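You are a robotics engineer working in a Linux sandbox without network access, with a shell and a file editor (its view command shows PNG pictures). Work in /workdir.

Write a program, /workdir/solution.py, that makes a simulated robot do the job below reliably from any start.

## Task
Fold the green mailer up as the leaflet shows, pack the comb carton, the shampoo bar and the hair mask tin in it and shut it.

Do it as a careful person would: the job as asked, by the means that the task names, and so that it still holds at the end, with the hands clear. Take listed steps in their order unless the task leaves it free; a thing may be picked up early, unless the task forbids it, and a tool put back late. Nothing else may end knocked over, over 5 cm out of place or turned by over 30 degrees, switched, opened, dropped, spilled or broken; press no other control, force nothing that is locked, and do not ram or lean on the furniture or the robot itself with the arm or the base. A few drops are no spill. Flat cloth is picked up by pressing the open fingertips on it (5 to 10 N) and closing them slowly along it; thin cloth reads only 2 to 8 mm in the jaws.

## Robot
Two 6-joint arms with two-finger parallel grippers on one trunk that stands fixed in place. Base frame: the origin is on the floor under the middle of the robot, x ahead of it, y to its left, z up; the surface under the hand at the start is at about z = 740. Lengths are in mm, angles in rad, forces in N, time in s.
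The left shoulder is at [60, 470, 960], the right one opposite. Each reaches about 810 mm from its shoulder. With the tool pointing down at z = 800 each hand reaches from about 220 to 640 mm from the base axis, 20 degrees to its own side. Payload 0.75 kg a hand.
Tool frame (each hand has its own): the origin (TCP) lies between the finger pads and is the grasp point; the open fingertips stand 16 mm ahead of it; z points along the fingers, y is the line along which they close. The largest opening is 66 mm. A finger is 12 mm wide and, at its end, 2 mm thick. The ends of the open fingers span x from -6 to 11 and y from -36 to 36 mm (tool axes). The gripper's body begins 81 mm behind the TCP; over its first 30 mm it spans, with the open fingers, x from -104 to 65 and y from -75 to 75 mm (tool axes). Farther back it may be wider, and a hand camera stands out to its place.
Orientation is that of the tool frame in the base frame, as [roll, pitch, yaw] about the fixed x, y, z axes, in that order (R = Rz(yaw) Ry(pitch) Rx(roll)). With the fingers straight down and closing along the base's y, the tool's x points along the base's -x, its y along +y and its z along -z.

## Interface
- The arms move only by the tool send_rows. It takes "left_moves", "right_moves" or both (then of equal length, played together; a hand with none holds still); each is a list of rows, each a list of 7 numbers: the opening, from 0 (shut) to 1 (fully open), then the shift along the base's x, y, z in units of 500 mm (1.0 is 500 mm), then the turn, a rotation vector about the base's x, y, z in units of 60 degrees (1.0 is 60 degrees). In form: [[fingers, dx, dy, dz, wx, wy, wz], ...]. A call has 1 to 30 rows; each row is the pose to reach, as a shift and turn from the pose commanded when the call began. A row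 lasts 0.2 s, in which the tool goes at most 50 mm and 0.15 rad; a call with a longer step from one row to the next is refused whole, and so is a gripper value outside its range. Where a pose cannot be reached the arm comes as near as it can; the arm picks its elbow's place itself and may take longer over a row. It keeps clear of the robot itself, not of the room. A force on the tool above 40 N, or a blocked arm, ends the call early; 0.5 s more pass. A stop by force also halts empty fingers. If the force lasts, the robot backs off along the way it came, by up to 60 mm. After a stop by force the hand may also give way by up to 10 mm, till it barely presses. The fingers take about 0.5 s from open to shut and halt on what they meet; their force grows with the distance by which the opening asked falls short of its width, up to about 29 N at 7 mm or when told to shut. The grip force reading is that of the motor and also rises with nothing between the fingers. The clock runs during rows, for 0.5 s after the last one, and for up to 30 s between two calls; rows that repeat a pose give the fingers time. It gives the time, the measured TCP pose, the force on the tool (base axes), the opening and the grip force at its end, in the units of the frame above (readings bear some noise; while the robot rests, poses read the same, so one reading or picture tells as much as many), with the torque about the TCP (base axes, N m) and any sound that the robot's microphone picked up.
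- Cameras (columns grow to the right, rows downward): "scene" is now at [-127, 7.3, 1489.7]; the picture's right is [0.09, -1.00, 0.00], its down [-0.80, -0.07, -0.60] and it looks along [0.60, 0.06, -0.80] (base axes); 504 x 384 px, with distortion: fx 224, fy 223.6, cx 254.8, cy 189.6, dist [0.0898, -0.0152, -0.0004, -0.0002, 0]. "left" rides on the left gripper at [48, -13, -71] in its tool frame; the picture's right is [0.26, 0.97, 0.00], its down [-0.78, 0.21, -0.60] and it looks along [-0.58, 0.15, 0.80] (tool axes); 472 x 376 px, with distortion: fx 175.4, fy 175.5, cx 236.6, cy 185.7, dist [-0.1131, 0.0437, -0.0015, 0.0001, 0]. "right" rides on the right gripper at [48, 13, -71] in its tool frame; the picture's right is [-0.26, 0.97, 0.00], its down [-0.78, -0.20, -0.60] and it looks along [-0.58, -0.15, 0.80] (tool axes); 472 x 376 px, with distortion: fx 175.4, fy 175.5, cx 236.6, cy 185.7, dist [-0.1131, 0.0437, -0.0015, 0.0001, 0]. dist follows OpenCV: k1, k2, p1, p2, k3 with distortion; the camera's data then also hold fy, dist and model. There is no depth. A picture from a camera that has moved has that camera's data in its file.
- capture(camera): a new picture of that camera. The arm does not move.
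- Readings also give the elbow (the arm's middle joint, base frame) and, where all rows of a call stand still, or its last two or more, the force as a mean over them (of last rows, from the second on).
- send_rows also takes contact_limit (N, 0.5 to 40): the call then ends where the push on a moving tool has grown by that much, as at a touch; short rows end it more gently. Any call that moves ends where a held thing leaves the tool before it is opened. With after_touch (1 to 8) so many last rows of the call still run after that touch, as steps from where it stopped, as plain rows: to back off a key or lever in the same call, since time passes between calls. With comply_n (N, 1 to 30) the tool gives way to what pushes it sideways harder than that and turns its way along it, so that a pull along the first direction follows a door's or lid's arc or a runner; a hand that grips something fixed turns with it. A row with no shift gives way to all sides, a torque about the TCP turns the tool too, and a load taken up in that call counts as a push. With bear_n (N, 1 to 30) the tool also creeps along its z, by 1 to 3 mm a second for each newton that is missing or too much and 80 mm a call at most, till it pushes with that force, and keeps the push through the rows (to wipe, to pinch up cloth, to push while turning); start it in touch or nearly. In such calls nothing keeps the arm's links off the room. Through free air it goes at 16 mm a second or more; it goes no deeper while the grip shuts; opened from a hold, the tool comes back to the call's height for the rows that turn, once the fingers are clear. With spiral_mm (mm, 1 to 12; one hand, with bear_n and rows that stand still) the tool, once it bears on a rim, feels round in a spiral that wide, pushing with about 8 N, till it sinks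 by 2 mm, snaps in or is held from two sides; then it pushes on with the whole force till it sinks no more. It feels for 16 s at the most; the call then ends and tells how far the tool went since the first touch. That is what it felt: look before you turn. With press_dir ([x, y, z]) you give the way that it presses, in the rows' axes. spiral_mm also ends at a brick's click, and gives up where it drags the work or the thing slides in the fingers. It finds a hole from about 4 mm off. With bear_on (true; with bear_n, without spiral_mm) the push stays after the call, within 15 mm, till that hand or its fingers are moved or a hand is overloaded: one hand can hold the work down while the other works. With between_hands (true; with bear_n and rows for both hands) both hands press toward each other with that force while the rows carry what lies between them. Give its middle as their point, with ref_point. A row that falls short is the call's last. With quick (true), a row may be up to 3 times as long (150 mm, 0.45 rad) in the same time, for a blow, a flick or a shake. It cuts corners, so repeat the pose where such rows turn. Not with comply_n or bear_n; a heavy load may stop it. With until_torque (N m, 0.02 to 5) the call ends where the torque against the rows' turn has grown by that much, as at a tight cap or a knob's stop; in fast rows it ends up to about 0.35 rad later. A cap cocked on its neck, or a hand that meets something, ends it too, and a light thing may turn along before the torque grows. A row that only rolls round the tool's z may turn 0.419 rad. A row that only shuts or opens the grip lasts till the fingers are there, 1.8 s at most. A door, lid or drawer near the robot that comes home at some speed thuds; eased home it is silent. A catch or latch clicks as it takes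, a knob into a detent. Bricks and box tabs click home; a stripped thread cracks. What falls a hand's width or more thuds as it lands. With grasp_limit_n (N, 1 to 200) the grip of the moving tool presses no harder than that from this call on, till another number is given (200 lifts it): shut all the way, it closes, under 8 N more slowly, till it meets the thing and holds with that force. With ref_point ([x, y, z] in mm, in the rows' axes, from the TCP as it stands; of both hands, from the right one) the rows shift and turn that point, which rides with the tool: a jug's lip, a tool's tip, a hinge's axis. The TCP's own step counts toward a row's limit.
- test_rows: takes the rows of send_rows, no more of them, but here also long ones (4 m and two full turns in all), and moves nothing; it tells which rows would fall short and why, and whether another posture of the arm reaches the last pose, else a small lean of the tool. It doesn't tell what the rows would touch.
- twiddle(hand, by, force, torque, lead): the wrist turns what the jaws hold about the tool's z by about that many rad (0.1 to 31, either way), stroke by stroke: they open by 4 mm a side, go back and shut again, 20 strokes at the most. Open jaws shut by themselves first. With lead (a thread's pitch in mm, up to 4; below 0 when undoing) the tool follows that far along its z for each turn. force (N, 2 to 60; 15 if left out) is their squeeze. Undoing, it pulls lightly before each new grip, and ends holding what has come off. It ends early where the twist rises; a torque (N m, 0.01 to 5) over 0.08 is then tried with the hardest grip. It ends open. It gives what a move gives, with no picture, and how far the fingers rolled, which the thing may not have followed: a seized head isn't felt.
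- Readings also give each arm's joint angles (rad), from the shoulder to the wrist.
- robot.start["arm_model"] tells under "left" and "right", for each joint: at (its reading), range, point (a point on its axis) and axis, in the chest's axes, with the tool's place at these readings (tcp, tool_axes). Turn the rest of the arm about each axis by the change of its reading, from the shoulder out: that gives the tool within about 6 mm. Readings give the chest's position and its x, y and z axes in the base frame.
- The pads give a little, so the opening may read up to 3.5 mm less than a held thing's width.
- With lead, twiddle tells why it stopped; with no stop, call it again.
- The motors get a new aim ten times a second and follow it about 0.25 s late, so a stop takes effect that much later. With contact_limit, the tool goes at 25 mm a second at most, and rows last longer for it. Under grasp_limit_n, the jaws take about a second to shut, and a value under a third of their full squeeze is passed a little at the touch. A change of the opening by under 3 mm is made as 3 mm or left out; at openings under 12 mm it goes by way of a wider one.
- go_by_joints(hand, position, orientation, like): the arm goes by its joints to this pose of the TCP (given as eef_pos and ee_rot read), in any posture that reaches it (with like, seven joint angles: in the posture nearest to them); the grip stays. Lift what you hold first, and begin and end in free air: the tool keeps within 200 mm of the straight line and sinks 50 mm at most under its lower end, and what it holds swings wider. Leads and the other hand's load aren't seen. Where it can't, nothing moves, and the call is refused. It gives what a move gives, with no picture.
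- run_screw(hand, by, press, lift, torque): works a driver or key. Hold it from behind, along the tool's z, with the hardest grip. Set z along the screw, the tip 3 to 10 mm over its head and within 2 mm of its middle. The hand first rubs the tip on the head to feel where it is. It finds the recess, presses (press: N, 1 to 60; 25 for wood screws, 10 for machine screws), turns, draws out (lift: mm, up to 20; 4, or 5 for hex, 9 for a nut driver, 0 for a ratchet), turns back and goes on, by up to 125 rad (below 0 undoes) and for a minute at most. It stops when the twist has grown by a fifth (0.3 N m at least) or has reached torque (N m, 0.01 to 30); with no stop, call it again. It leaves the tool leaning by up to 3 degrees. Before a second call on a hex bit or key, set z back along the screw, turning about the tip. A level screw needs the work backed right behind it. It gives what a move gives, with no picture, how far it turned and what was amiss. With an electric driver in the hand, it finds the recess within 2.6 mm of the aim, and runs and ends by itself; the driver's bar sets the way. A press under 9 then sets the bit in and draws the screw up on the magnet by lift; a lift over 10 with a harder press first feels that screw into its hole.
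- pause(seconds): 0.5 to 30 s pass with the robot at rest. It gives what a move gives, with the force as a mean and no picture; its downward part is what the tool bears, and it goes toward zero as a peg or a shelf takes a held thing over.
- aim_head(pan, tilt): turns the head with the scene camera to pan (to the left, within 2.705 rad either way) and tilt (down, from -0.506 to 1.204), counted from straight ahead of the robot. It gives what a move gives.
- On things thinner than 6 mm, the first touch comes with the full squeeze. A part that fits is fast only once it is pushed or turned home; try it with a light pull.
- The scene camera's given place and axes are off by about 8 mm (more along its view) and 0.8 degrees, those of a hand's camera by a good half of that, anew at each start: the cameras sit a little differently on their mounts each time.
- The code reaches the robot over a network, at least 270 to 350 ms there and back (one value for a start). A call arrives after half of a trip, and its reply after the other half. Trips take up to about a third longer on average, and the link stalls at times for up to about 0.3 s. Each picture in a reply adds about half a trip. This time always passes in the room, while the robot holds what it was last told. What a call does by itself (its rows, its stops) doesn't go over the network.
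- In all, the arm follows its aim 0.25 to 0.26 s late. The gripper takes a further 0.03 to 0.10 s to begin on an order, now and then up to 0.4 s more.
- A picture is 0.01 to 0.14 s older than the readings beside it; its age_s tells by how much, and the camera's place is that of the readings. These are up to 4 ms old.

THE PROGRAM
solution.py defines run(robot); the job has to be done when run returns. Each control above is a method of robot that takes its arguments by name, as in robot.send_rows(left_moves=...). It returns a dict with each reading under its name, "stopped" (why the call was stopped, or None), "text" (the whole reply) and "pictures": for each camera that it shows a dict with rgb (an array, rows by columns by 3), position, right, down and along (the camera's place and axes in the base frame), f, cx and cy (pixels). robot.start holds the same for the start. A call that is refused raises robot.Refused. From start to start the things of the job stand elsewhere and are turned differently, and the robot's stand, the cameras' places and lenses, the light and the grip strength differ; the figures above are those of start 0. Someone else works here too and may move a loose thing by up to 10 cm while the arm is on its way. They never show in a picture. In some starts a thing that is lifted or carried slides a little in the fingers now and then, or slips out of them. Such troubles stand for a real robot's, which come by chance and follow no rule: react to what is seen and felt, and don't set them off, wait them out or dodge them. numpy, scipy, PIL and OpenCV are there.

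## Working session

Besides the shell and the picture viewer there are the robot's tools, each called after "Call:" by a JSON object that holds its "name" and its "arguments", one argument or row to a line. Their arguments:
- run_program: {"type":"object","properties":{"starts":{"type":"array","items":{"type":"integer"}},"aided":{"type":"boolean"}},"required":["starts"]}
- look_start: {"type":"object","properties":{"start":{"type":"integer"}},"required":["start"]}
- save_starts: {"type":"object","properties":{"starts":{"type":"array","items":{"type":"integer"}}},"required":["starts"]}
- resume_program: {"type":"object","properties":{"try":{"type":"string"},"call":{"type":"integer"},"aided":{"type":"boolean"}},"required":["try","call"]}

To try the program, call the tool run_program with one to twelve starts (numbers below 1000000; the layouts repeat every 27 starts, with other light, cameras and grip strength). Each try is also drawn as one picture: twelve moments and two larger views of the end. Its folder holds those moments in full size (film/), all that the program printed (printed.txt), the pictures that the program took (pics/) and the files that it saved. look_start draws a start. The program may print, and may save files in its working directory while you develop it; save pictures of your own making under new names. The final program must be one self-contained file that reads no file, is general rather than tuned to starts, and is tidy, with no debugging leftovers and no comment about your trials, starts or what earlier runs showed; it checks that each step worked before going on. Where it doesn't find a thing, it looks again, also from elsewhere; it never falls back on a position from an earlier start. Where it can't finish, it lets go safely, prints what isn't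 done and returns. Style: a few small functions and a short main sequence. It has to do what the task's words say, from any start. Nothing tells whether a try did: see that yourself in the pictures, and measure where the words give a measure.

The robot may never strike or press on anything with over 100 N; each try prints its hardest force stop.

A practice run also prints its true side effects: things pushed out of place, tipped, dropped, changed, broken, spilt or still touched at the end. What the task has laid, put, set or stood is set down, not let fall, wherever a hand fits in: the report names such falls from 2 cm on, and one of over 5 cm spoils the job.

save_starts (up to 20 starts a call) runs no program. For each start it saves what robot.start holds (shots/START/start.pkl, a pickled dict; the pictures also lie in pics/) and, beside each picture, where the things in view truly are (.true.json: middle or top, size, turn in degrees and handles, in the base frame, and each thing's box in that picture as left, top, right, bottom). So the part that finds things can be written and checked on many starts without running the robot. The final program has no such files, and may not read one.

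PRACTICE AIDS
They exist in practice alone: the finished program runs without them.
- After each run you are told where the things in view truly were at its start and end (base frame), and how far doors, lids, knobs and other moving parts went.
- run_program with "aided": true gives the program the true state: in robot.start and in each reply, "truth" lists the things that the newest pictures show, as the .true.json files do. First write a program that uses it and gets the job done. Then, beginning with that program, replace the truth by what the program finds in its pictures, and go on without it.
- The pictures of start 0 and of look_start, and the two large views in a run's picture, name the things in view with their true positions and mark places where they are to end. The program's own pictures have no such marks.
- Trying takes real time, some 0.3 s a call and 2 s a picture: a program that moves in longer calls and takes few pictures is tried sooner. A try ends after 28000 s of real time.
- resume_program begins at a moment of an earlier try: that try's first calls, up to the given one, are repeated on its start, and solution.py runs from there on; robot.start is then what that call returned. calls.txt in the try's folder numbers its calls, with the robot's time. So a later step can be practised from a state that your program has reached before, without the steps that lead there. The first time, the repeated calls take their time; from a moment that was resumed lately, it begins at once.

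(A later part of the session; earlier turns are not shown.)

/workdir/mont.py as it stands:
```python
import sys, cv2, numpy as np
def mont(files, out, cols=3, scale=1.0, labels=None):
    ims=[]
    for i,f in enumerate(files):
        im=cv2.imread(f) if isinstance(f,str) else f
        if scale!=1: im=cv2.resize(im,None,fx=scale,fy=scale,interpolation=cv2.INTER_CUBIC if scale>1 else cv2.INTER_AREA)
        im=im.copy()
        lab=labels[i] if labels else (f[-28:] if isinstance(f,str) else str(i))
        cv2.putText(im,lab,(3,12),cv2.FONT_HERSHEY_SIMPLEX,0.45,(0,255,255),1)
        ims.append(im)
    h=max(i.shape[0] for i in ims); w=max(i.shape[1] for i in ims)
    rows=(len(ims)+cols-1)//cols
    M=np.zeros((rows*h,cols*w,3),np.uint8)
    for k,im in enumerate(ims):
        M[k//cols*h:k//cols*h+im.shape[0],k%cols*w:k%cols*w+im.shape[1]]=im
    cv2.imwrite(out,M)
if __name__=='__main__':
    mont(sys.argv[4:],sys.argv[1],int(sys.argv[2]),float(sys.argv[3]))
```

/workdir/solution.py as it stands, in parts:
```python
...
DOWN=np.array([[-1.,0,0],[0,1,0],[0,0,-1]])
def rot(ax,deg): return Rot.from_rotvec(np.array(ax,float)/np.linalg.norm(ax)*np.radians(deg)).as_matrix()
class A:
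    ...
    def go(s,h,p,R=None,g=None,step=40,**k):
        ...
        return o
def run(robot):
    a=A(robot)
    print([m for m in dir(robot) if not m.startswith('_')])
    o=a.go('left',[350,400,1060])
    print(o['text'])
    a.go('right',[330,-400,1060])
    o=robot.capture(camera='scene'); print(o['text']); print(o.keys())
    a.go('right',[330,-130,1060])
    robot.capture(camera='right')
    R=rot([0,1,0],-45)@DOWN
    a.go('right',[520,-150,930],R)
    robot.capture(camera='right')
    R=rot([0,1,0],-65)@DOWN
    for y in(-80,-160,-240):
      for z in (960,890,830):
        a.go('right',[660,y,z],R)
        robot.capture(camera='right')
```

Call:
{"name": "run_program", "arguments": {
  "starts": [0],
  "aided": true
}}

```text
start 0: the program ran to its end; ended at 27 s after 25 calls; force stops 0; side effects: order leaflet is still touched; picture: runs/003_start0/film.png
truly, at the start (base frame, mm): green mailer middle [324.0, -136.0, 741.0], turned -124.0 degrees; comb carton middle [554.0, 147.0, 748.0], turned 94.0 degrees; green mailer inside top [327.0, -138.0, 743.0], turned -124.0 degrees; shampoo bar middle [281.0, 210.0, 750.0], turned -85.0 degrees; hair mask tin middle [388.0, 187.0, 749.0], turned 57.0 degrees; green mailer front wall middle [246.0, -82.0, 741.0], turned to 0.0 degrees (shut 90.0, open 0.0); green mailer back wall middle [402.0, -189.0, 741.0], turned to -0.0 degrees (shut 90.0, open 0.0); green mailer left outer wall middle [397.0, -29.0, 741.0], turned to -0.0 degrees (shut 90.0, open 0.0); green mailer right outer wall middle [251.0, -242.0, 741.0], turned to -0.0 degrees (shut 90.0, open 0.0); green mailer left front ear middle [313.0, 13.0, 741.0], turned to -0.0 degrees (shut 90.0, open 0.0); green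 mailer left back ear middle [466.0, -92.0, 741.0], turned to 0.0 degrees (shut 90.0, open 0.0); green mailer right front ear middle [181.0, -179.0, 741.0], turned to -0.0 degrees (shut 90.0, open 0.0); green mailer left wall top middle [419.0, 3.0, 741.0], turned to 0.0 degrees (shut 90.0, open 0.0); green mailer right back ear middle [335.0, -284.0, 741.0], turned to 0.0 degrees (shut 90.0, open 0.0); green mailer right wall top middle [229.0, -274.0, 741.0], turned to 0.0 degrees (shut 90.0, open 0.0); green mailer lid middle [478.0, -242.0, 741.0], turned to -0.0 degrees (shut 90.0, open 0.0)
truly, at the end (base frame, mm): green mailer middle [324.0, -136.0, 741.0], turned -124.0 degrees; comb carton middle [554.0, 147.0, 748.0], turned 94.0 degrees; green mailer inside top [327.0, -138.0, 743.0], turned -124.0 degrees; shampoo bar middle [281.0, 210.0, 750.0], turned -85.0 degrees; hair mask tin middle [388.0, 187.0, 749.0], turned 57.0 degrees; green mailer tuck flap middle [552.0, -292.0, 741.0], turned to -0.0 degrees (shut 90.0, open 0.0); mailer leaflet middle [728.0, -130.0, 873.0], turned -92.0 degrees; green mailer left lid wing middle [540.0, -152.0, 741.0], turned to 0.0 degrees (shut 90.0, open 0.0); green mailer lid middle [478.0, -242.0, 741.0], turned to -0.0 degrees (shut 90.0, open 0.0); green mailer right lid wing middle [417.0, -331.0, 741.0], turned to 0.0 degrees (shut 90.0, open 0.0); green mailer left back ear middle [466.0, -92.0, 741.0], turned to 0.0 degrees (shut 90.0, open 0.0); green mailer back wall middle [402.0, -189.0, 741.0], turned to -0.0 degrees (shut 90.0, open 0.0); green mailer right back ear middle [335.0, -284.0, 741.0], turned to 0.0 degrees (shut 90.0, open 0.0); green mailer left outer wall middle [397.0, -29.0, 741.0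], turned to -0.0 degrees (shut 90.0, open 0.0); green mailer left wall top middle [419.0, 3.0, 741.0], turned to 0.0 degrees (shut 90.0, open 0.0); green mailer left inner wall middle [440.0, 34.0, 741.0], turned to 0.0 degrees (shut 90.0, open 0.0)
truly, parts that move: green mailer front wall turns from 90 (shut) to 0 (open) degrees: 0 at the start, 0 to 0 on the way, 0 at the end; green mailer back wall turns from 90 (shut) to 0 (open) degrees: -0 at the start, -0 to -0 on the way, -0 at the end; green mailer left outer wall turns from 90 (shut) to 0 (open) degrees: -0 at the start, -0 to -0 on the way, -0 at the end; green mailer right outer wall turns from 90 (shut) to 0 (open) degrees: -0 at the start, -0 to -0 on the way, -0 at the end; green mailer left front ear turns from 90 (shut) to 0 (open) degrees: -0 at the start, -0 to -0 on the way, -0 at the end; green mailer left back ear turns from 90 (shut) to 0 (open) degrees: 0 at the start, 0 to 0 on the way, 0 at the end; green mailer right front ear turns from 90 (shut) to 0 (open) degrees: -0 at the start, -0 to -0 on the way, -0 at the end; green mailer left wall top turns from 90 (shut) to 0 (open) degrees: 0 at the start, 0 to 0 on the way, 0 at the end
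['Refused', 'start']
left cmd [ 350.  400. 1060.] err [ 1.6 -1.8  0.3] [-0.4  0.7 -0.1] F [12.0, -2.8, 5.9] None []
t: 1.7
left_eef_pos: [351.6, 398.2, 1060.3]
left_ee_rot: [3.14, -0.021, 3.138]
left_wrist_force: [12.0, -2.8, 5.9]
left_ft_torque: [0.04, 0.38, 0.02]
left_finger_gap: 65.9
left_finger_force: 0.0
left_joint angles: [0.241, -0.182, 0.0, 1.772, 0.002, 1.573, 0.236]
left_elbow: [63.9, 468.9, 1265.9]
right_eef_pos: [330.6, -128.0, 1026.0]
right_ee_rot: [-3.131, -0.005, -3.141]
right_wrist_force: [3.6, 4.7, 2.6]
right_ft_torque: [-0.2, 0.23, -0.02]
right_finger_gap: 65.9
right_finger_force: 0.1
right_joint angles: [0.902, 0.274, 0.0, 1.319, -0.002, 1.56, 0.901]
right_elbow: [145.8, -361.2, 1232.9]
left joints allow a turn about the tool's z of: [3.142, -2.793]
chest position: [-0.1, 0.0, 960.0]
chest axes: [[1.0, 0.0, 0.0], [0.0, 1.0, 0.0], [0.0, 0.0, 1.0]]
head pan, tilt: [0.093, 0.927]
right cmd [ 330. -400. 1060.] err [4.8 2.9 0.9] [0.5 0.3 0.2] F [11.8, 4.1, 4.3] None []
taken
dict_keys(['stopped', 'text', 'taken', 'truth', 'pictures'])
right cmd [ 330. -130. 1060.] err [ 0.1 -3.6  3.5] [ 0.5 -0.3 -0.1] F [-9.7, -13.0, -7.8] None []
right cmd [ 520. -150.  930.] err [-2.3 -0.9  4.7] [ 0.3 -0.   0.4] F [1.1, 3.2, 5.1] None []
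right cmd [660. -80. 960.] err [-8.5 -0.6 -4.8] [-0.2  0.8  1. ] F [-16.8, -16.3, 1.5] None []
right cmd [660. -80. 890.] err [-3.  -0.2  2.2] [ 0.3 -0.1  0.7] F [1.3, 4.1, 3.6] None []
right cmd [660. -80. 830.] err [-4.3 -2.8 -0.8] [-0.   0.2  0.6] F [-5.8, -3.8, 5.6] None []
right cmd [ 660. -160.  960.] err [ -1.4   2.3 -24.7] [-1.2  1.5  0.8] F [15.3, 13.5, -5.8] None []
right cmd [ 660. -160.  890.] err [-0.8  1.2  3.6] [ 0.4 -0.2  0.6] F [2.9, 2.5, 3.6] None []
right cmd [ 660. -160.  830.] err [-3.  -0.3  1.8] [0.1 0.4 0.9] F [-9.5, -6.9, 6.8] None []
right cmd [ 660. -240.  960.] err [  0.3   2.  -20.1] [-0.9  1.4  0.8] F [13.4, 8.8, -5.4] None []
right cmd [ 660. -240.  890.] err [-1.1  1.9  5. ] [ 0.7 -0.1  0.9] F [2.8, 1.5, 4.2] None []
right cmd [ 660. -240.  830.] err [-4.1 -0.5  1.9] [0.3 0.4 0.9] F [-8.6, -3.1, 7.1] None []
```

```bash
cd /workdir; ls runs/003_start0 runs/003_start0/*/; cat runs/003_start0/calls.txt | head -30; python3 mont.py v/a.png 4 1 runs/003_start0/pics/*.png
```

```text
runs/003_start0:
calls.txt
film
film.png
pics
printed.txt
solution.py

runs/003_start0/film/:
00_0s.png
01_4s.png
02_4s.png
03_9s.png
04_9s.png
05_15s.png
06_15s.png
07_20s.png
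08_20s.png
09_26s.png
10_26s.png
11_27s.png

runs/003_start0/pics/:
000_left.json
000_left.png
000_right.json
000_right.png
000_scene.json
000_scene.png
003_scene.json
003_scene.png
005_right.json
005_right.png
008_right.json
008_right.png
010_right.json
010_right.png
012_right.json
012_right.png
015_right.json
015_right.png
017_right.json
017_right.png
019_right.json
019_right.png
022_right.json
022_right.png
024_right.json
024_right.png
026_right.json
026_right.png
029_right.json
029_right.png
1 1.7 s send_rows
2 3.9 s send_rows
3 4.2 s capture
4 6.6 s send_rows
5 6.9 s capture
6 9.4 s send_rows
7 9.8 s capture
8 11.6 s send_rows
9 11.9 s capture
10 13.3 s send_rows
11 13.6 s capture
12 15.0 s send_rows
13 15.3 s capture
14 17.1 s send_rows
15 17.4 s capture
16 18.8 s send_rows
17 19.1 s capture
18 20.4 s send_rows
19 20.8 s capture
20 22.5 s send_rows
21 22.9 s capture
22 24.2 s send_rows
23 24.6 s capture
24 25.9 s send_rows
25 26.2 s capture
```

View /workdir/v/a.png

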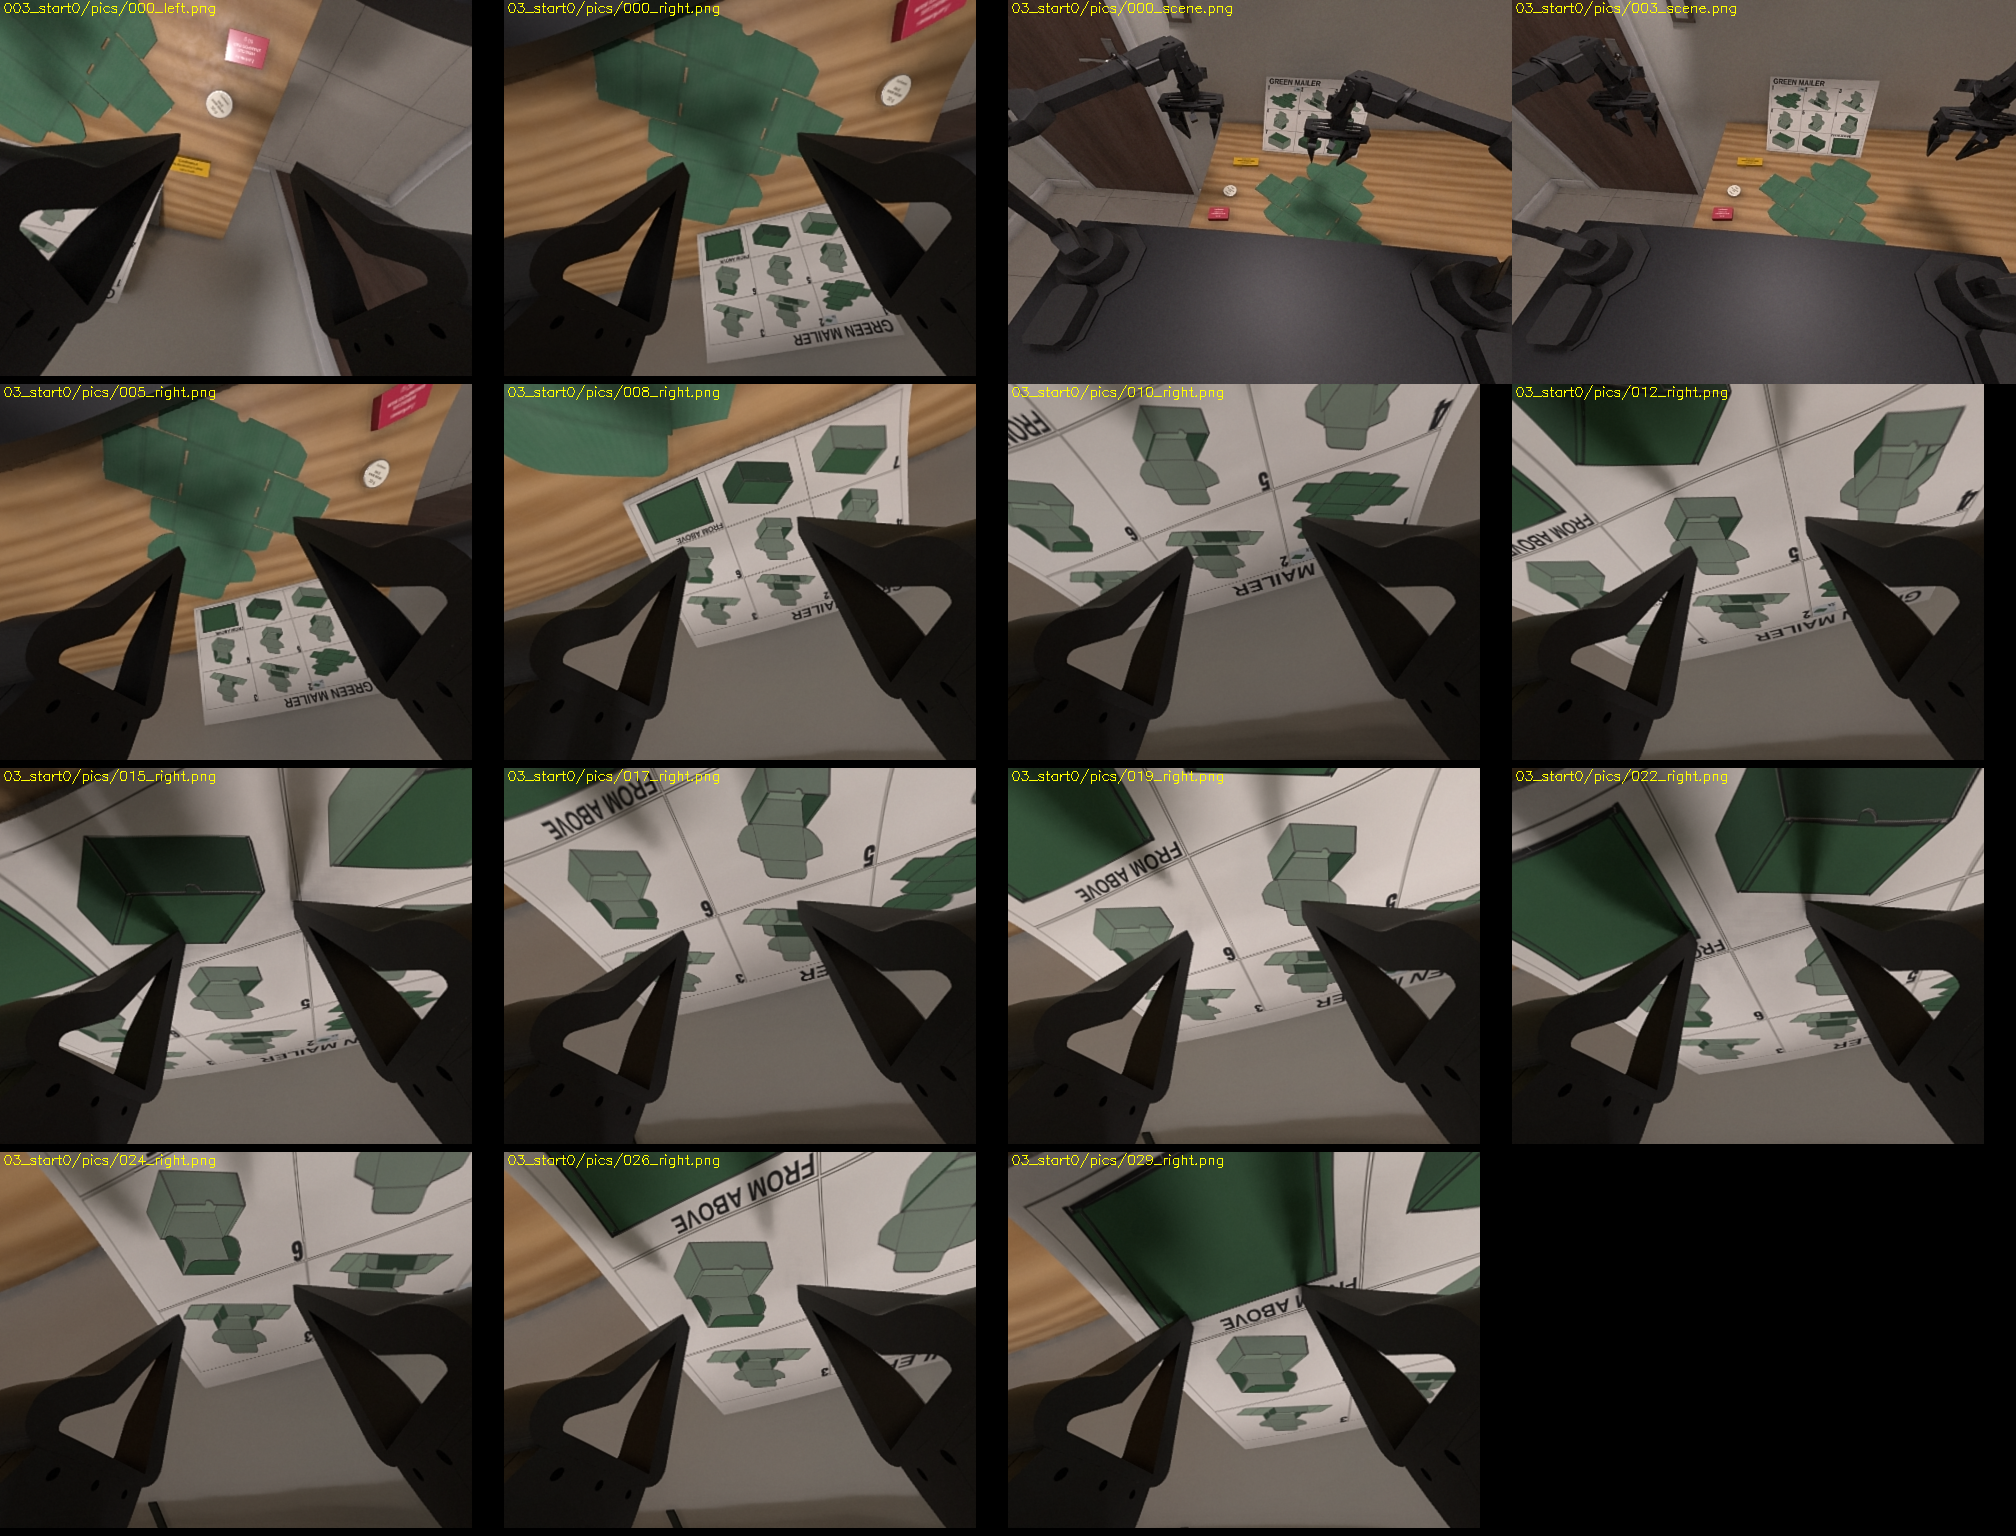

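View /workdir/runs/003_start0/film.png

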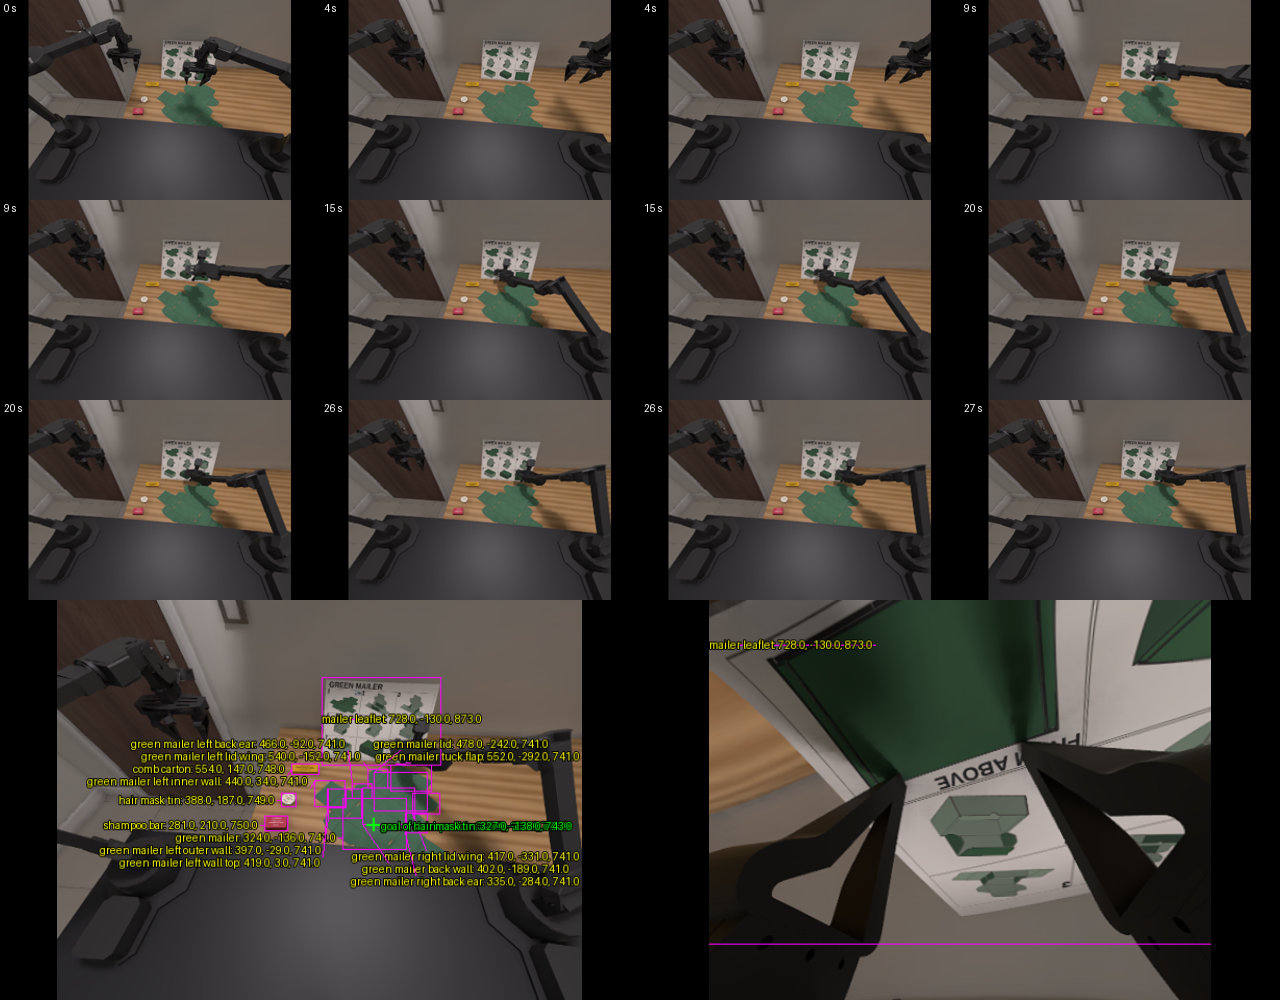

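```bash
cd /workdir; python3 - <<'E'
s=open('solution.py').read()
s=s[:s.index('def run(robot)')]+'''def run(robot):
    a=A(robot)
    R=rot([0,1,0],-55)@DOWN
    a.go('right',[520,-150,1030],R)
    for y,z,x in((-20,1040,700),(-120,1040,700),(-220,1040,700),(-20,950,670),(-20,870,640)):
        a.go('right',[x,y,z],R)
        a.go('right',[x,y,z],R)
        robot.capture(camera='right')
    a.go('right',[520,-150,1030],R)
'''
open('solution.py','w').write(s)
E
```

```text
(no output)
```

Call:
{"name": "run_program", "arguments": {
  "starts": [0]
}}

```text
start 0: the program ran to its end; ended at 20 s after 17 calls; force stops 0; side effects: none; picture: runs/004_start0/film.png
truly, at the start (base frame, mm): green mailer middle [324.0, -136.0, 741.0], turned -124.0 degrees; comb carton middle [554.0, 147.0, 748.0], turned 94.0 degrees; green mailer inside top [327.0, -138.0, 743.0], turned -124.0 degrees; shampoo bar middle [281.0, 210.0, 750.0], turned -85.0 degrees; hair mask tin middle [388.0, 187.0, 749.0], turned 57.0 degrees; green mailer front wall middle [246.0, -82.0, 741.0], turned to 0.0 degrees (shut 90.0, open 0.0); green mailer back wall middle [402.0, -189.0, 741.0], turned to -0.0 degrees (shut 90.0, open 0.0); green mailer left outer wall middle [397.0, -29.0, 741.0], turned to -0.0 degrees (shut 90.0, open 0.0); green mailer right outer wall middle [251.0, -242.0, 741.0], turned to -0.0 degrees (shut 90.0, open 0.0); green mailer left front ear middle [313.0, 13.0, 741.0], turned to -0.0 degrees (shut 90.0, open 0.0); green mailer left back ear middle [466.0, -92.0, 741.0], turned to 0.0 degrees (shut 90.0, open 0.0); green mailer right front ear middle [181.0, -179.0, 741.0], turned to -0.0 degrees (shut 90.0, open 0.0); green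 mailer left wall top middle [419.0, 3.0, 741.0], turned to 0.0 degrees (shut 90.0, open 0.0); green mailer right back ear middle [335.0, -284.0, 741.0], turned to 0.0 degrees (shut 90.0, open 0.0); green mailer right wall top middle [229.0, -274.0, 741.0], turned to 0.0 degrees (shut 90.0, open 0.0); green mailer lid middle [478.0, -242.0, 741.0], turned to -0.0 degrees (shut 90.0, open 0.0)
truly, at the end (base frame, mm): green mailer middle [324.0, -136.0, 741.0], turned -124.0 degrees; comb carton middle [554.0, 147.0, 748.0], turned 94.0 degrees; green mailer inside top [327.0, -138.0, 743.0], turned -124.0 degrees; shampoo bar middle [281.0, 210.0, 750.0], turned -85.0 degrees; hair mask tin middle [388.0, 187.0, 749.0], turned 57.0 degrees; green mailer lid middle [478.0, -242.0, 741.0], turned to -0.0 degrees (shut 90.0, open 0.0); green mailer back wall middle [402.0, -189.0, 741.0], turned to -0.0 degrees (shut 90.0, open 0.0); green mailer left lid wing middle [540.0, -152.0, 741.0], turned to 0.0 degrees (shut 90.0, open 0.0); green mailer left back ear middle [466.0, -92.0, 741.0], turned to 0.0 degrees (shut 90.0, open 0.0); green mailer right lid wing middle [417.0, -331.0, 741.0], turned to 0.0 degrees (shut 90.0, open 0.0); green mailer tuck flap middle [552.0, -292.0, 741.0], turned to -0.0 degrees (shut 90.0, open 0.0); green mailer right back ear middle [335.0, -284.0, 741.0], turned to 0.0 degrees (shut 90.0, open 0.0); green mailer left outer wall middle [397.0, -29.0, 741.0], turned to -0.0 degrees (shut 90.0, open 0.0); mailer leaflet middle [727.0, -130.0, 873.0], turned -92.0 degrees; green mailer right outer wall middle [251.0, -242.0, 741.0], turned to -0.0 degrees (shut 90.0, open 0.0); green mailer left wall top middle [419.0, 3.0, 741.0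], turned to 0.0 degrees (shut 90.0, open 0.0)
truly, parts that move: green mailer front wall turns from 90 (shut) to 0 (open) degrees: 0 at the start, 0 to 0 on the way, 0 at the end; green mailer back wall turns from 90 (shut) to 0 (open) degrees: -0 at the start, -0 to -0 on the way, -0 at the end; green mailer left outer wall turns from 90 (shut) to 0 (open) degrees: -0 at the start, -0 to -0 on the way, -0 at the end; green mailer right outer wall turns from 90 (shut) to 0 (open) degrees: -0 at the start, -0 to -0 on the way, -0 at the end; green mailer left front ear turns from 90 (shut) to 0 (open) degrees: -0 at the start, -0 to -0 on the way, -0 at the end; green mailer left back ear turns from 90 (shut) to 0 (open) degrees: 0 at the start, 0 to 0 on the way, 0 at the end; green mailer right front ear turns from 90 (shut) to 0 (open) degrees: -0 at the start, -0 to -0 on the way, -0 at the end; green mailer left wall top turns from 90 (shut) to 0 (open) degrees: 0 at the start, 0 to 0 on the way, 0 at the end
right cmd [ 520. -150. 1030.] err [-1.9  0.4  7.3] [ 0.7 -0.   0.6] F [0.2, 1.9, 5.4] None []
right cmd [ 700.  -20. 1040.] err [-65.7 -47.7 -10. ] [-0.9  0.5  1.1] F [-15.1, -14.0, -2.7] None []
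right cmd [ 700.  -20. 1040.] err [-62.7 -45.2 -29.5] [-1.5  1.3  1. ] F [13.2, 13.7, -2.4] None []
right cmd [ 700. -120. 1040.] err [-64.1 -44.6 -24.2] [-0.5  1.5  0.9] F [17.3, 14.0, 0.6] None []
right cmd [ 700. -120. 1040.] err [-67.8 -47.6 -20.2] [-0.6  1.5  0.8] F [-10.8, -6.6, -3.8] None []
right cmd [ 700. -220. 1040.] err [-63.1 -45.5 -22.8] [-0.6  1.6  0.7] F [15.4, 9.7, -0.8] None []
right cmd [ 700. -220. 1040.] err [-63.6 -46.2 -23.4] [-0.6  1.7  0.6] F [15.9, 10.5, -0.4] None []
right cmd [670. -20. 950.] err [-66.8 -50.7  -7. ] [-0.4  0.2  1. ] F [-14.6, -17.4, -1.0] None []
right cmd [670. -20. 950.] err [-66.4 -49.6  -6.7] [-0.3  0.1  1. ] F [-15.4, -16.9, 0.6] None []
right cmd [640. -20. 870.] err [-65.4 -48.1   0. ] [ 0.4 -0.2  0.3] F [2.6, 2.9, 4.5] None []
right cmd [640. -20. 870.] err [-65.5 -48.   -1.1] [ 0.2 -0.3  0.4] F [2.6, 1.6, 4.3] None []
right cmd [ 520. -150. 1030.] err [-63.  -47.2 -11.5] [-0.7  0.4  0.8] F [9.7, 7.9, -1.1] None []
```

```bash
cd /workdir; cat > cam.py <<'E'
import json,cv2,numpy as np
def load(f):
    c=json.load(open(f.replace('.png','.json'))); c['bgr']=cv2.imread(f); return c
def project(c,P):
    P=np.asarray(P,float); d=P-np.array(c['position'])
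    z=d@np.array(c['along']); x=d@np.array(c['right'])/z; y=d@np.array(c['down'])/z
    k1,k2,p1,p2,k3=c['dist']; r=x*x+y*y; k=1+k1*r+k2*r*r+k3*r**3
    u=x*k+2*p1*x*y+p2*(r+2*x*x); v=y*k+p1*(r+2*y*y)+2*p2*x*y
    o=np.stack([u*c['f']+c['cx'],v*c['fy']+c['cy']],-1); o[(z<=0)|(r>5)]=-1000
    return o
def rect(c,o,u,v,w,h,s):
    a,b=np.meshgrid(np.arange(-w/2,w/2,1/s),np.arange(-h/2,h/2,1/s))
    P=np.array(o)+a[...,None]*np.array(u)+b[...,None]*np.array(v)
    m=project(c,P).astype(np.float32)
    return cv2.remap(c['bgr'],m[...,0],m[...,1],cv2.INTER_CUBIC)
E
python3 - <<'E'
from cam import *; from mont import mont
import glob
fs=sorted(glob.glob('runs/004_start0/pics/*_right.png'))[1:]
t=np.radians(22)
ims=[rect(load(f),[728,-130,873],[-.035,-1,0],[-np.sin(t),0,-np.cos(t)],380,340,2.3) for f in [fs[0],fs[2],fs[3],fs[4]]]
mont([cv2.convertScaleAbs(i,alpha=1.4) for i in ims],'v/a.png',2)
E
```

```text
(no output)
```

View /workdir/v/a.png

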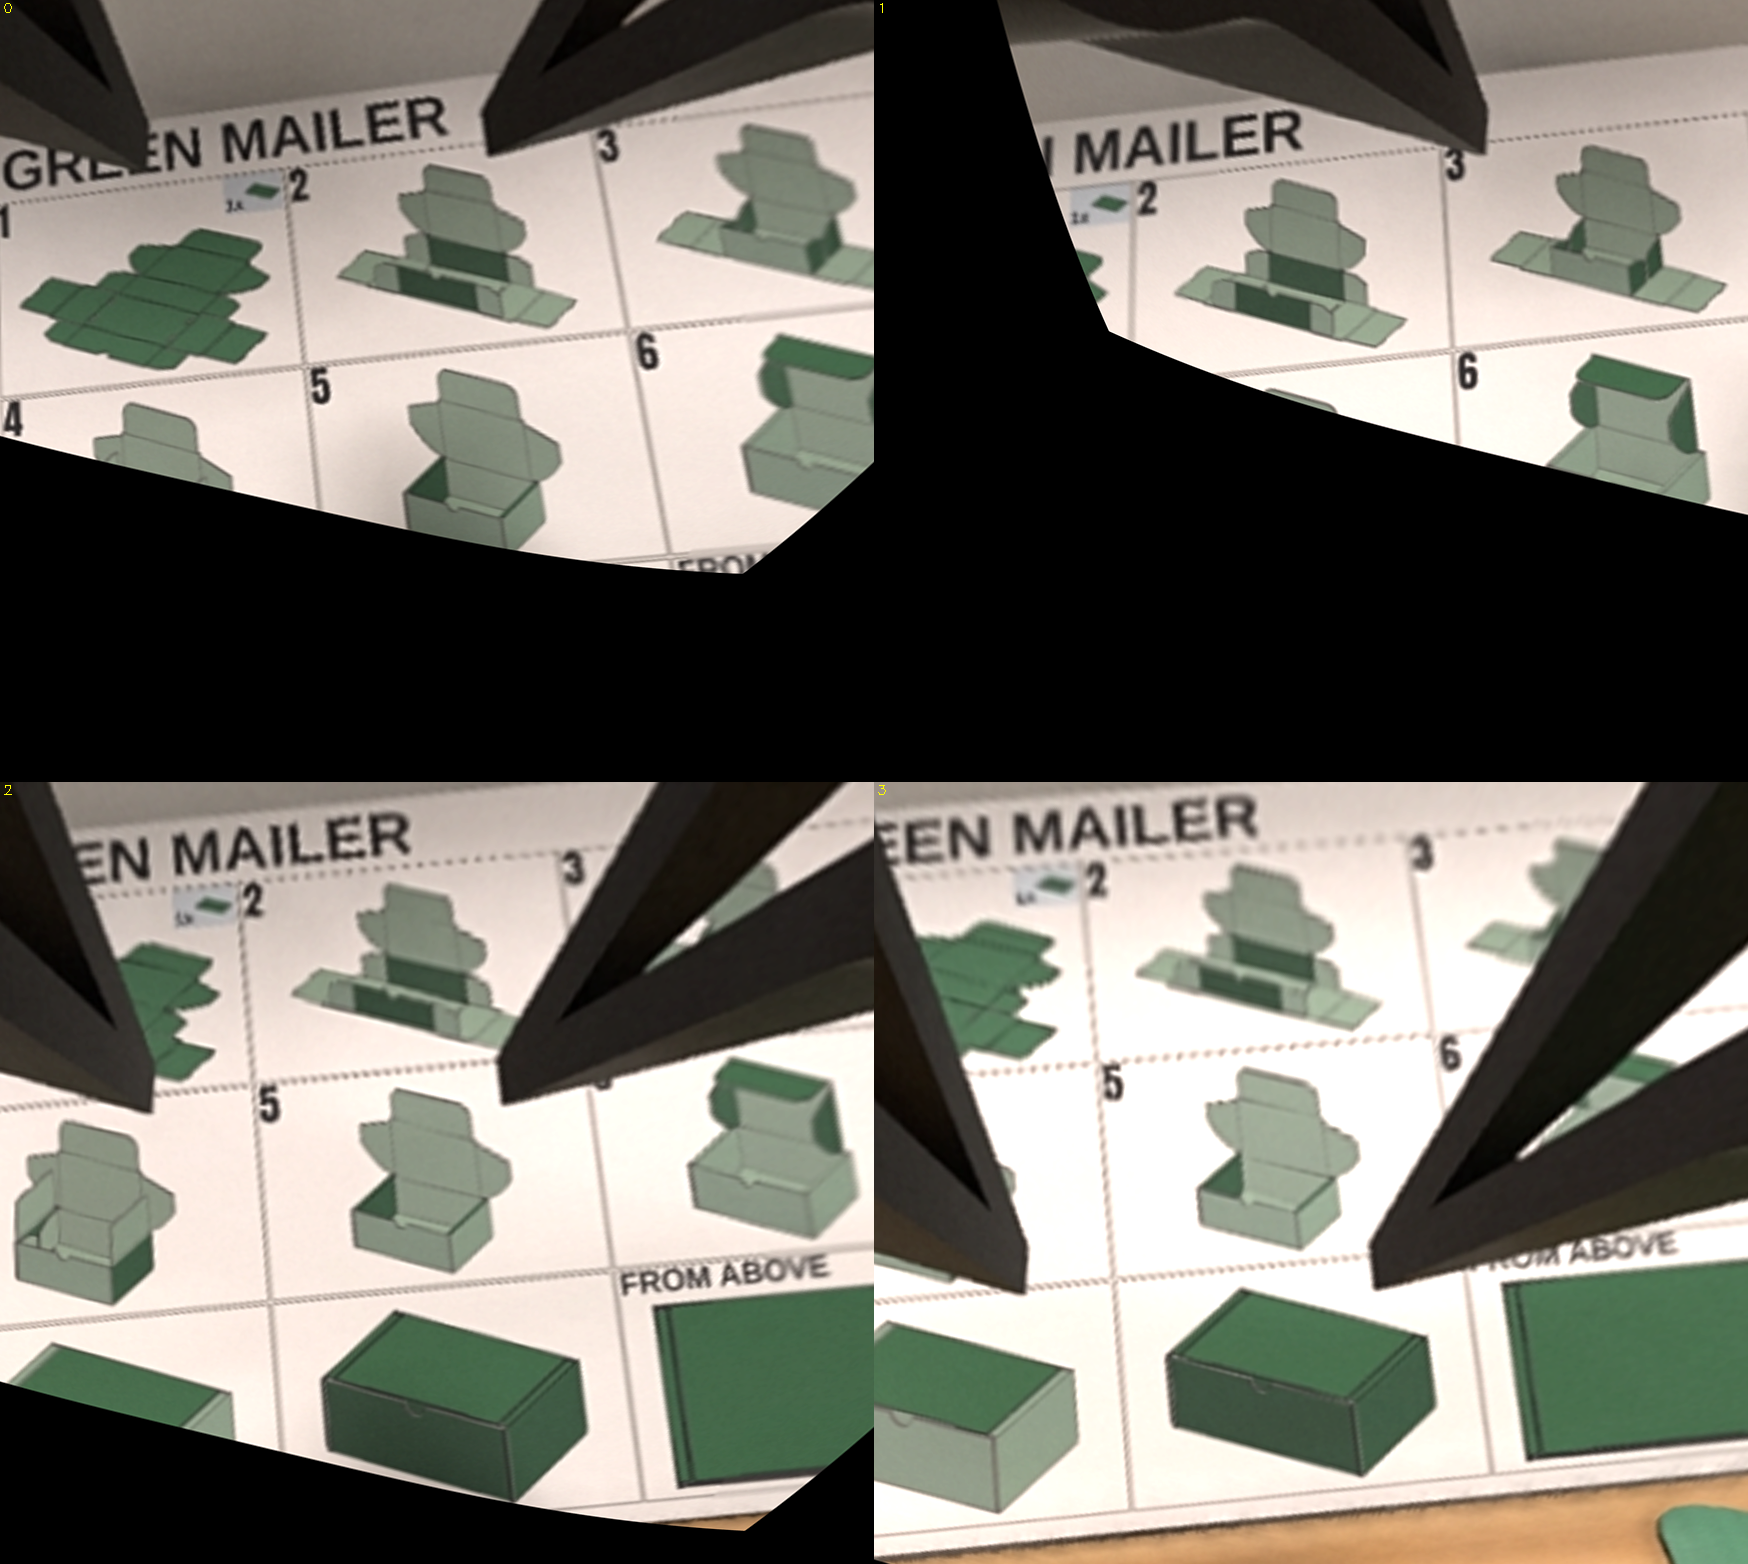

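```bash
cd /workdir; which gcc cc g++ clang tcc; python3 -c "import numpy,scipy,cv2,PIL;print(numpy.__version__,scipy.__version__,cv2.__version__)"; python3 -c "import matplotlib" ; cat > kin.py <<'E'
import numpy as np, cv2, pickle
from scipy.spatial.transform import Rotation as Rot
np.set_printoptions(precision=1,suppress=True,linewidth=200)
HANDS=('left','right')
SIDE={'left':1,'right':-1}
LIMITS=np.array([[-3.054,3.054],[-1.815,1.222],[0.035,3.107],[-3.054,3.054],[-1.833,2.199],[-3.054,3.054]])
X,Y,Z=np.eye(3)
def unit(v):
    v=np.asarray(v,float); return v/np.linalg.norm(v)
def rv(v): return cv2.Rodrigues(np.asarray(v,float))[0]
def logr(R): return Rot.from_matrix(R).as_rotvec()
def rot(ax,deg): return rv(unit(ax)*np.radians(deg))
def pose(p=(0,0,0),R=np.eye(3)):
    T=np.eye(4); T[:3,:3]=R; T[:3,3]=p; return T
def inv(T): return pose(-T[:3,:3].T@T[:3,3],T[:3,:3].T)
def app(T,P): return np.asarray(P,float)@T[:3,:3].T+T[:3,3]
def chain(h,q):
    """joint origins, axes and tool pose"""
    s=SIDE[h]; p=np.array([60.,470.*s,960.]); R=np.eye(3); O=[];A=[]
    for ax,a,link in zip((-s*Z,Y,Y,-Z,Y,-Z),q,((0,0,0),(60,0,300),(0,0,200),(0,0,100),(0,0,104.7),(0,0,95))):
        O.append(p);A.append(R@ax); R=R@rv(ax*a*(1))
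        p=p+R@np.array(link,float)
    return np.array(O),np.array(A),pose(p,R)
E
python3 - <<'E'
from kin import *
np.set_printoptions(precision=3)
for i in (0,5):
  s=pickle.load(open(f'shots/{i}/start.pkl','rb'))
  for h in HANDS:
    m=s['arm_model'][h]; q=np.delete(m['at'],2)
    O,A,T=chain(h,q)
    print(h,O-np.delete(m['point'],2,0)-[0,0,960],np.sum(A*np.delete(m['axis'],2,0),1),T[:3,3]-m['tcp'],T[:3,:3].T@np.array(m['tool_axes']).T,sep='\n')
E
```

```text
2.3.5 1.16.1 4.12.0
left
[[ 0.     0.    48.   ]
 [ 0.     0.     0.   ]
 [ 0.348 -0.286 -0.018]
 [ 0.363 -0.269 -0.032]
 [ 0.371 -0.311 -0.039]
 [ 0.395 -0.27  -0.031]]
[1. 1. 1. 1. 1. 1.]
[  0.309  -0.217 959.977]
[[ 1.     0.001 -0.001]
 [-0.001  1.    -0.   ]
 [ 0.001  0.     1.   ]]
right
[[ 0.     0.    48.1  ]
 [ 0.     0.     0.   ]
 [ 0.233  0.324 -0.129]
 [ 0.284  0.317 -0.167]
 [ 0.26   0.363 -0.136]
 [ 0.029  0.522 -0.128]]
[ 1.  1.  1. -1.  1. -1.]
[ -0.215   0.668 959.879]
[[-0.23  -0.973  0.002]
 [ 0.973 -0.23  -0.003]
 [ 0.003  0.002  1.   ]]
left
[[ 0.     0.    48.   ]
 [ 0.     0.     0.   ]
 [ 0.247 -0.331 -0.225]
 [ 0.259 -0.375 -0.197]
 [ 0.215 -0.297 -0.233]
 [ 0.242 -0.289 -0.224]]
[1. 1. 1. 1. 1. 1.]
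[  0.141  -0.383 959.784]
[[ 1.     0.001 -0.001]
 [-0.001  1.     0.   ]
 [ 0.001 -0.     1.   ]]
right
[[ 0.     0.    48.1  ]
 [ 0.     0.     0.   ]
 [ 0.281  0.304 -0.047]
 [ 0.293  0.394 -0.027]
 [ 0.249  0.338 -0.067]
 [ 0.109  0.475  0.038]]
[ 1.  1.  1. -1.  1. -1.]
[ -0.061   0.582 960.043]
[[-0.167 -0.986  0.001]
 [ 0.986 -0.167 -0.002]
 [ 0.002  0.001  1.   ]]which: no gcc in (/usr/local/sbin:/usr/local/bin:/usr/sbin:/usr/bin:/sbin:/bin)
which: no cc in (/usr/local/sbin:/usr/local/bin:/usr/sbin:/usr/bin:/sbin:/bin)
which: no g++ in (/usr/local/sbin:/usr/local/bin:/usr/sbin:/usr/bin:/sbin:/bin)
which: no clang in (/usr/local/sbin:/usr/local/bin:/usr/sbin:/usr/bin:/sbin:/bin)
which: no tcc in (/usr/local/sbin:/usr/local/bin:/usr/sbin:/usr/bin:/sbin:/bin)
Traceback (most recent call last):
  File "<string>", line 1, in <module>
    import matplotlib
ModuleNotFoundError: No module named 'matplotlib'
```

```bash
cd /workdir; python3 - <<'E'
s=open('kin.py').read()
s=s[:s.index('def chain')]+'''def chain(h,q):
    """joint origins, axes and tool pose"""
    s=SIDE[h]; p=np.array([60.,470.*s,960.]); R=np.eye(3); O=[];A=[]
    for ax,a,link in zip((-s*Z,Y,Y,-s*Z,Y,-s*Z),q,((0,0,0),(59.6,0,300),(0,0,200),(0,0,100),(0,0,104.7),(0,0,95))):
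        O.append(p);A.append(R@ax); R=R@rv(ax*a)
        p=p+R@np.array(link,float)
    return np.array(O),np.array(A),pose(p,R)
def ik(h,T,near=None):
    """joint angles for a tool pose (None if out of reach)"""
    s=SIDE[h]; w=T[:3,3]-199.7*T[:3,2]-[60,470*s,960]
    az=np.arctan2(w[1],w[0]); d=np.linalg.norm(w); a,b,bend=np.hypot(59.6,300),300,np.arctan2(59.6,300)
    if d>a+b: return None
    q2=np.arctan2(np.hypot(w[0],w[1]),w[2])-np.arccos((a*a+d*d-b*b)/(2*a*d))-bend
    q3=np.pi-np.arccos((a*a+b*b-d*d)/(2*a*b))+bend
    M=(rv(Z*az)@rv(Y*(q2+q3))).T@T[:3,:3]
    q4,q5,q6=np.arctan2(M[1,2],M[0,2]),np.arccos(np.clip(M[2,2],-1,1)),np.arctan2(M[2,1],-M[2,0])
    return np.array([-s*az,q2,q3,-s*q4,q5,-s*q6])
def margin(h,T):
    q=ik(h,T)
    if q is None: return -9
    return min((q-LIMITS[:,0]).min(),(LIMITS[:,1]-q).min())
def jac(h,q):
    O,A,T=chain(h,q)
    return np.vstack([np.cross(A,T[:3,3]-O).T,A.T])
DOWN=np.diag([-1.,1,-1])
def between(A,B,u):
    return pose(A[:3,3]+u*(B[:3,3]-A[:3,3]),rv(u*logr(B[:3,:3]@A[:3,:3].T))@A[:3,:3])
def diff(A,B):
    """B relative to A: shift mm, turn deg"""
    return np.r_[B[:3,3]-A[:3,3],np.degrees(logr(B[:3,:3]@A[:3,:3].T))]
def frame(z,x):
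    z=unit(z); x=unit(np.array(x,float)-np.dot(x,z)*z); return np.column_stack([x,np.cross(z,x),z])
'''
open('kin.py','w').write(s)
E
cat > dev0.py <<'E'
LOG=[]
def readpose(o,h): return pose(o[h+'_eef_pos'],Rot.from_euler('xyz',o[h+'_ee_rot']).as_matrix())
class A:
    def __init__(s,robot):
        s.r=robot; s.last=robot.start
        s.T={h:readpose(robot.start,h) for h in HANDS}
        s.g={'left':1,'right':1}
    def go(s,h,T,g=None,step=30,hold=0,**k):
        g=s.g[h] if g is None else g
        assert margin(h,T)>0.01,(h,T,ik(h,T))
        d=diff(s.T[h],T)
        n=int(max(np.linalg.norm(d[:3])/step,np.linalg.norm(d[3:])/7,0))+1
        rows=[[g,*(d[:3]*min(i/n,1)/500),*(d[3:]*min(i/n,1)/60)] for i in range(1,n+1+hold)]
        o=s.r.send_rows(**{h+'_moves':[list(map(float,r)) for r in rows]},**k)
        s.T[h]=T; s.g[h]=g; s.last=o
        LOG.append(('go',h,T,o))
        print(h,'cmd',T[:3,3],'err',diff(T,readpose(o,h)),'F',o[h+'_wrist_force'],o['stopped'])
        return o
    def pic(s,c):
        o=s.r.capture(camera=c); LOG.append(('pic',c,None,o,s.last)); return o['pictures'][c]
def save(): pickle.dump(LOG,open('log.pkl','wb'))
E
cat > e1.py <<'E'
def run(robot):
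  try:
    a=A(robot)
    a.go('left',pose([350,400,1000],DOWN))
    B=pose([324,-136,741],rot(Z,-124))
    # views of the blank
    for (x,y) in ((0,-80),(-130,-60),(130,-60),(130,80),(-100,80),(0,180),(60,250)):
        R=rot(Z,40)@rot(Y,0)@DOWN
        p=app(B,[x,y,0])+[0,0,130]
        T=pose(p,R)
        k=0
        while margin('right',T)<.05:
            k+=5; T=pose(p,rot(Z,40)@rot(Y,-k)@DOWN)
        a.go('right',T,hold=3); a.pic('right')
    # the right gripper seen by the left camera
    G=np.array([330,-60,960.])
    a.go('left',pose(G+[-20,190,-10],frame([0.0,-1,-0.55],[0,0,-1])@rot(Z,180)),hold=3)
    for yaw in (0,45,90,135,180):
        a.go('right',pose(G,rot(Z,yaw)@DOWN),hold=3); a.pic('left'); a.pic('scene')
    a.go('right',pose(G,rot(Z,90)@DOWN),hold=3,g=0); a.pic('left');a.pic('right')
    a.go('right',pose(G,rot(Z,0)@DOWN),hold=3,g=0); a.pic('left')
    a.go('left',pose([350,400,1000],DOWN))
    a.go('right',pose([330,-130,780],DOWN),hold=3)
    o=a.go('right',pose([330,-130,730],DOWN),contact_limit=5); print(o['text'],o.keys())
    o=a.go('right',a.T['right'],hold=3);print(o['text'])
  finally: save()
E
python3 - <<'E'
from kin import *
s=pickle.load(open(f'shots/0/start.pkl','rb'))
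np.set_printoptions(precision=3)
for h in HANDS:
    q=np.delete(s['arm_model'][h]['at'],2); print(q,ik(h,chain(h,q)[2]))
G=np.array([330,-60,960.])
T=pose(G+[-20,190,-10],frame([0.0,-1,-0.55],[0,0,-1])@rot(Z,180)); print(T,ik('left',T))
for yaw in (0,45,90,135,180): print(ik('right',pose(G,rot(Z,yaw)@DOWN)))
E
cat kin.py dev0.py e1.py > solution.py
```

```text
[ 0.7    0.098  1.426 -0.001  1.631  0.698] [ 0.7    0.098  1.426 -0.001  1.631  0.698]
[ 0.902  0.274  1.319 -0.001  1.561  0.901] [ 0.902  0.274  1.319 -0.001  1.561  0.901]
[[  0.     -1.      0.    310.   ]
 [ -0.482  -0.     -0.876 130.   ]
 [  0.876   0.     -0.482 950.   ]
 [  0.      0.      0.      1.   ]] [0.583 0.08  2.257 1.554 0.82  0.965]
[0.988 0.488 1.208 0.    1.446 0.988]
[0.988 0.488 1.208 0.    1.446 0.203]
[ 0.988  0.488  1.208  0.     1.446 -0.582]
[ 0.988  0.488  1.208  0.     1.446 -1.368]
[ 0.988  0.488  1.208  0.     1.446 -2.153]
```

```bash
cd /workdir; sed -i 's/pose(G+\[-20,190,-10\],frame(\[0.0,-1,-0.55\],\[0,0,-1\])@rot(Z,180))/pose(G+[0,140,-70],frame([0.0,-1,-0.8],[0,0,-1]))/' e1.py; python3 - <<'E'
from kin import *
G=np.array([330,-60,960.])
print(ik('left',pose(G+[0,140,-70],frame([0.0,-1,-0.8],[0,0,-1]))))
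E
cat kin.py dev0.py e1.py > solution.py
```

```text
[ 0.7  0.3  2.1  1.4  0.6 -2. ]
```

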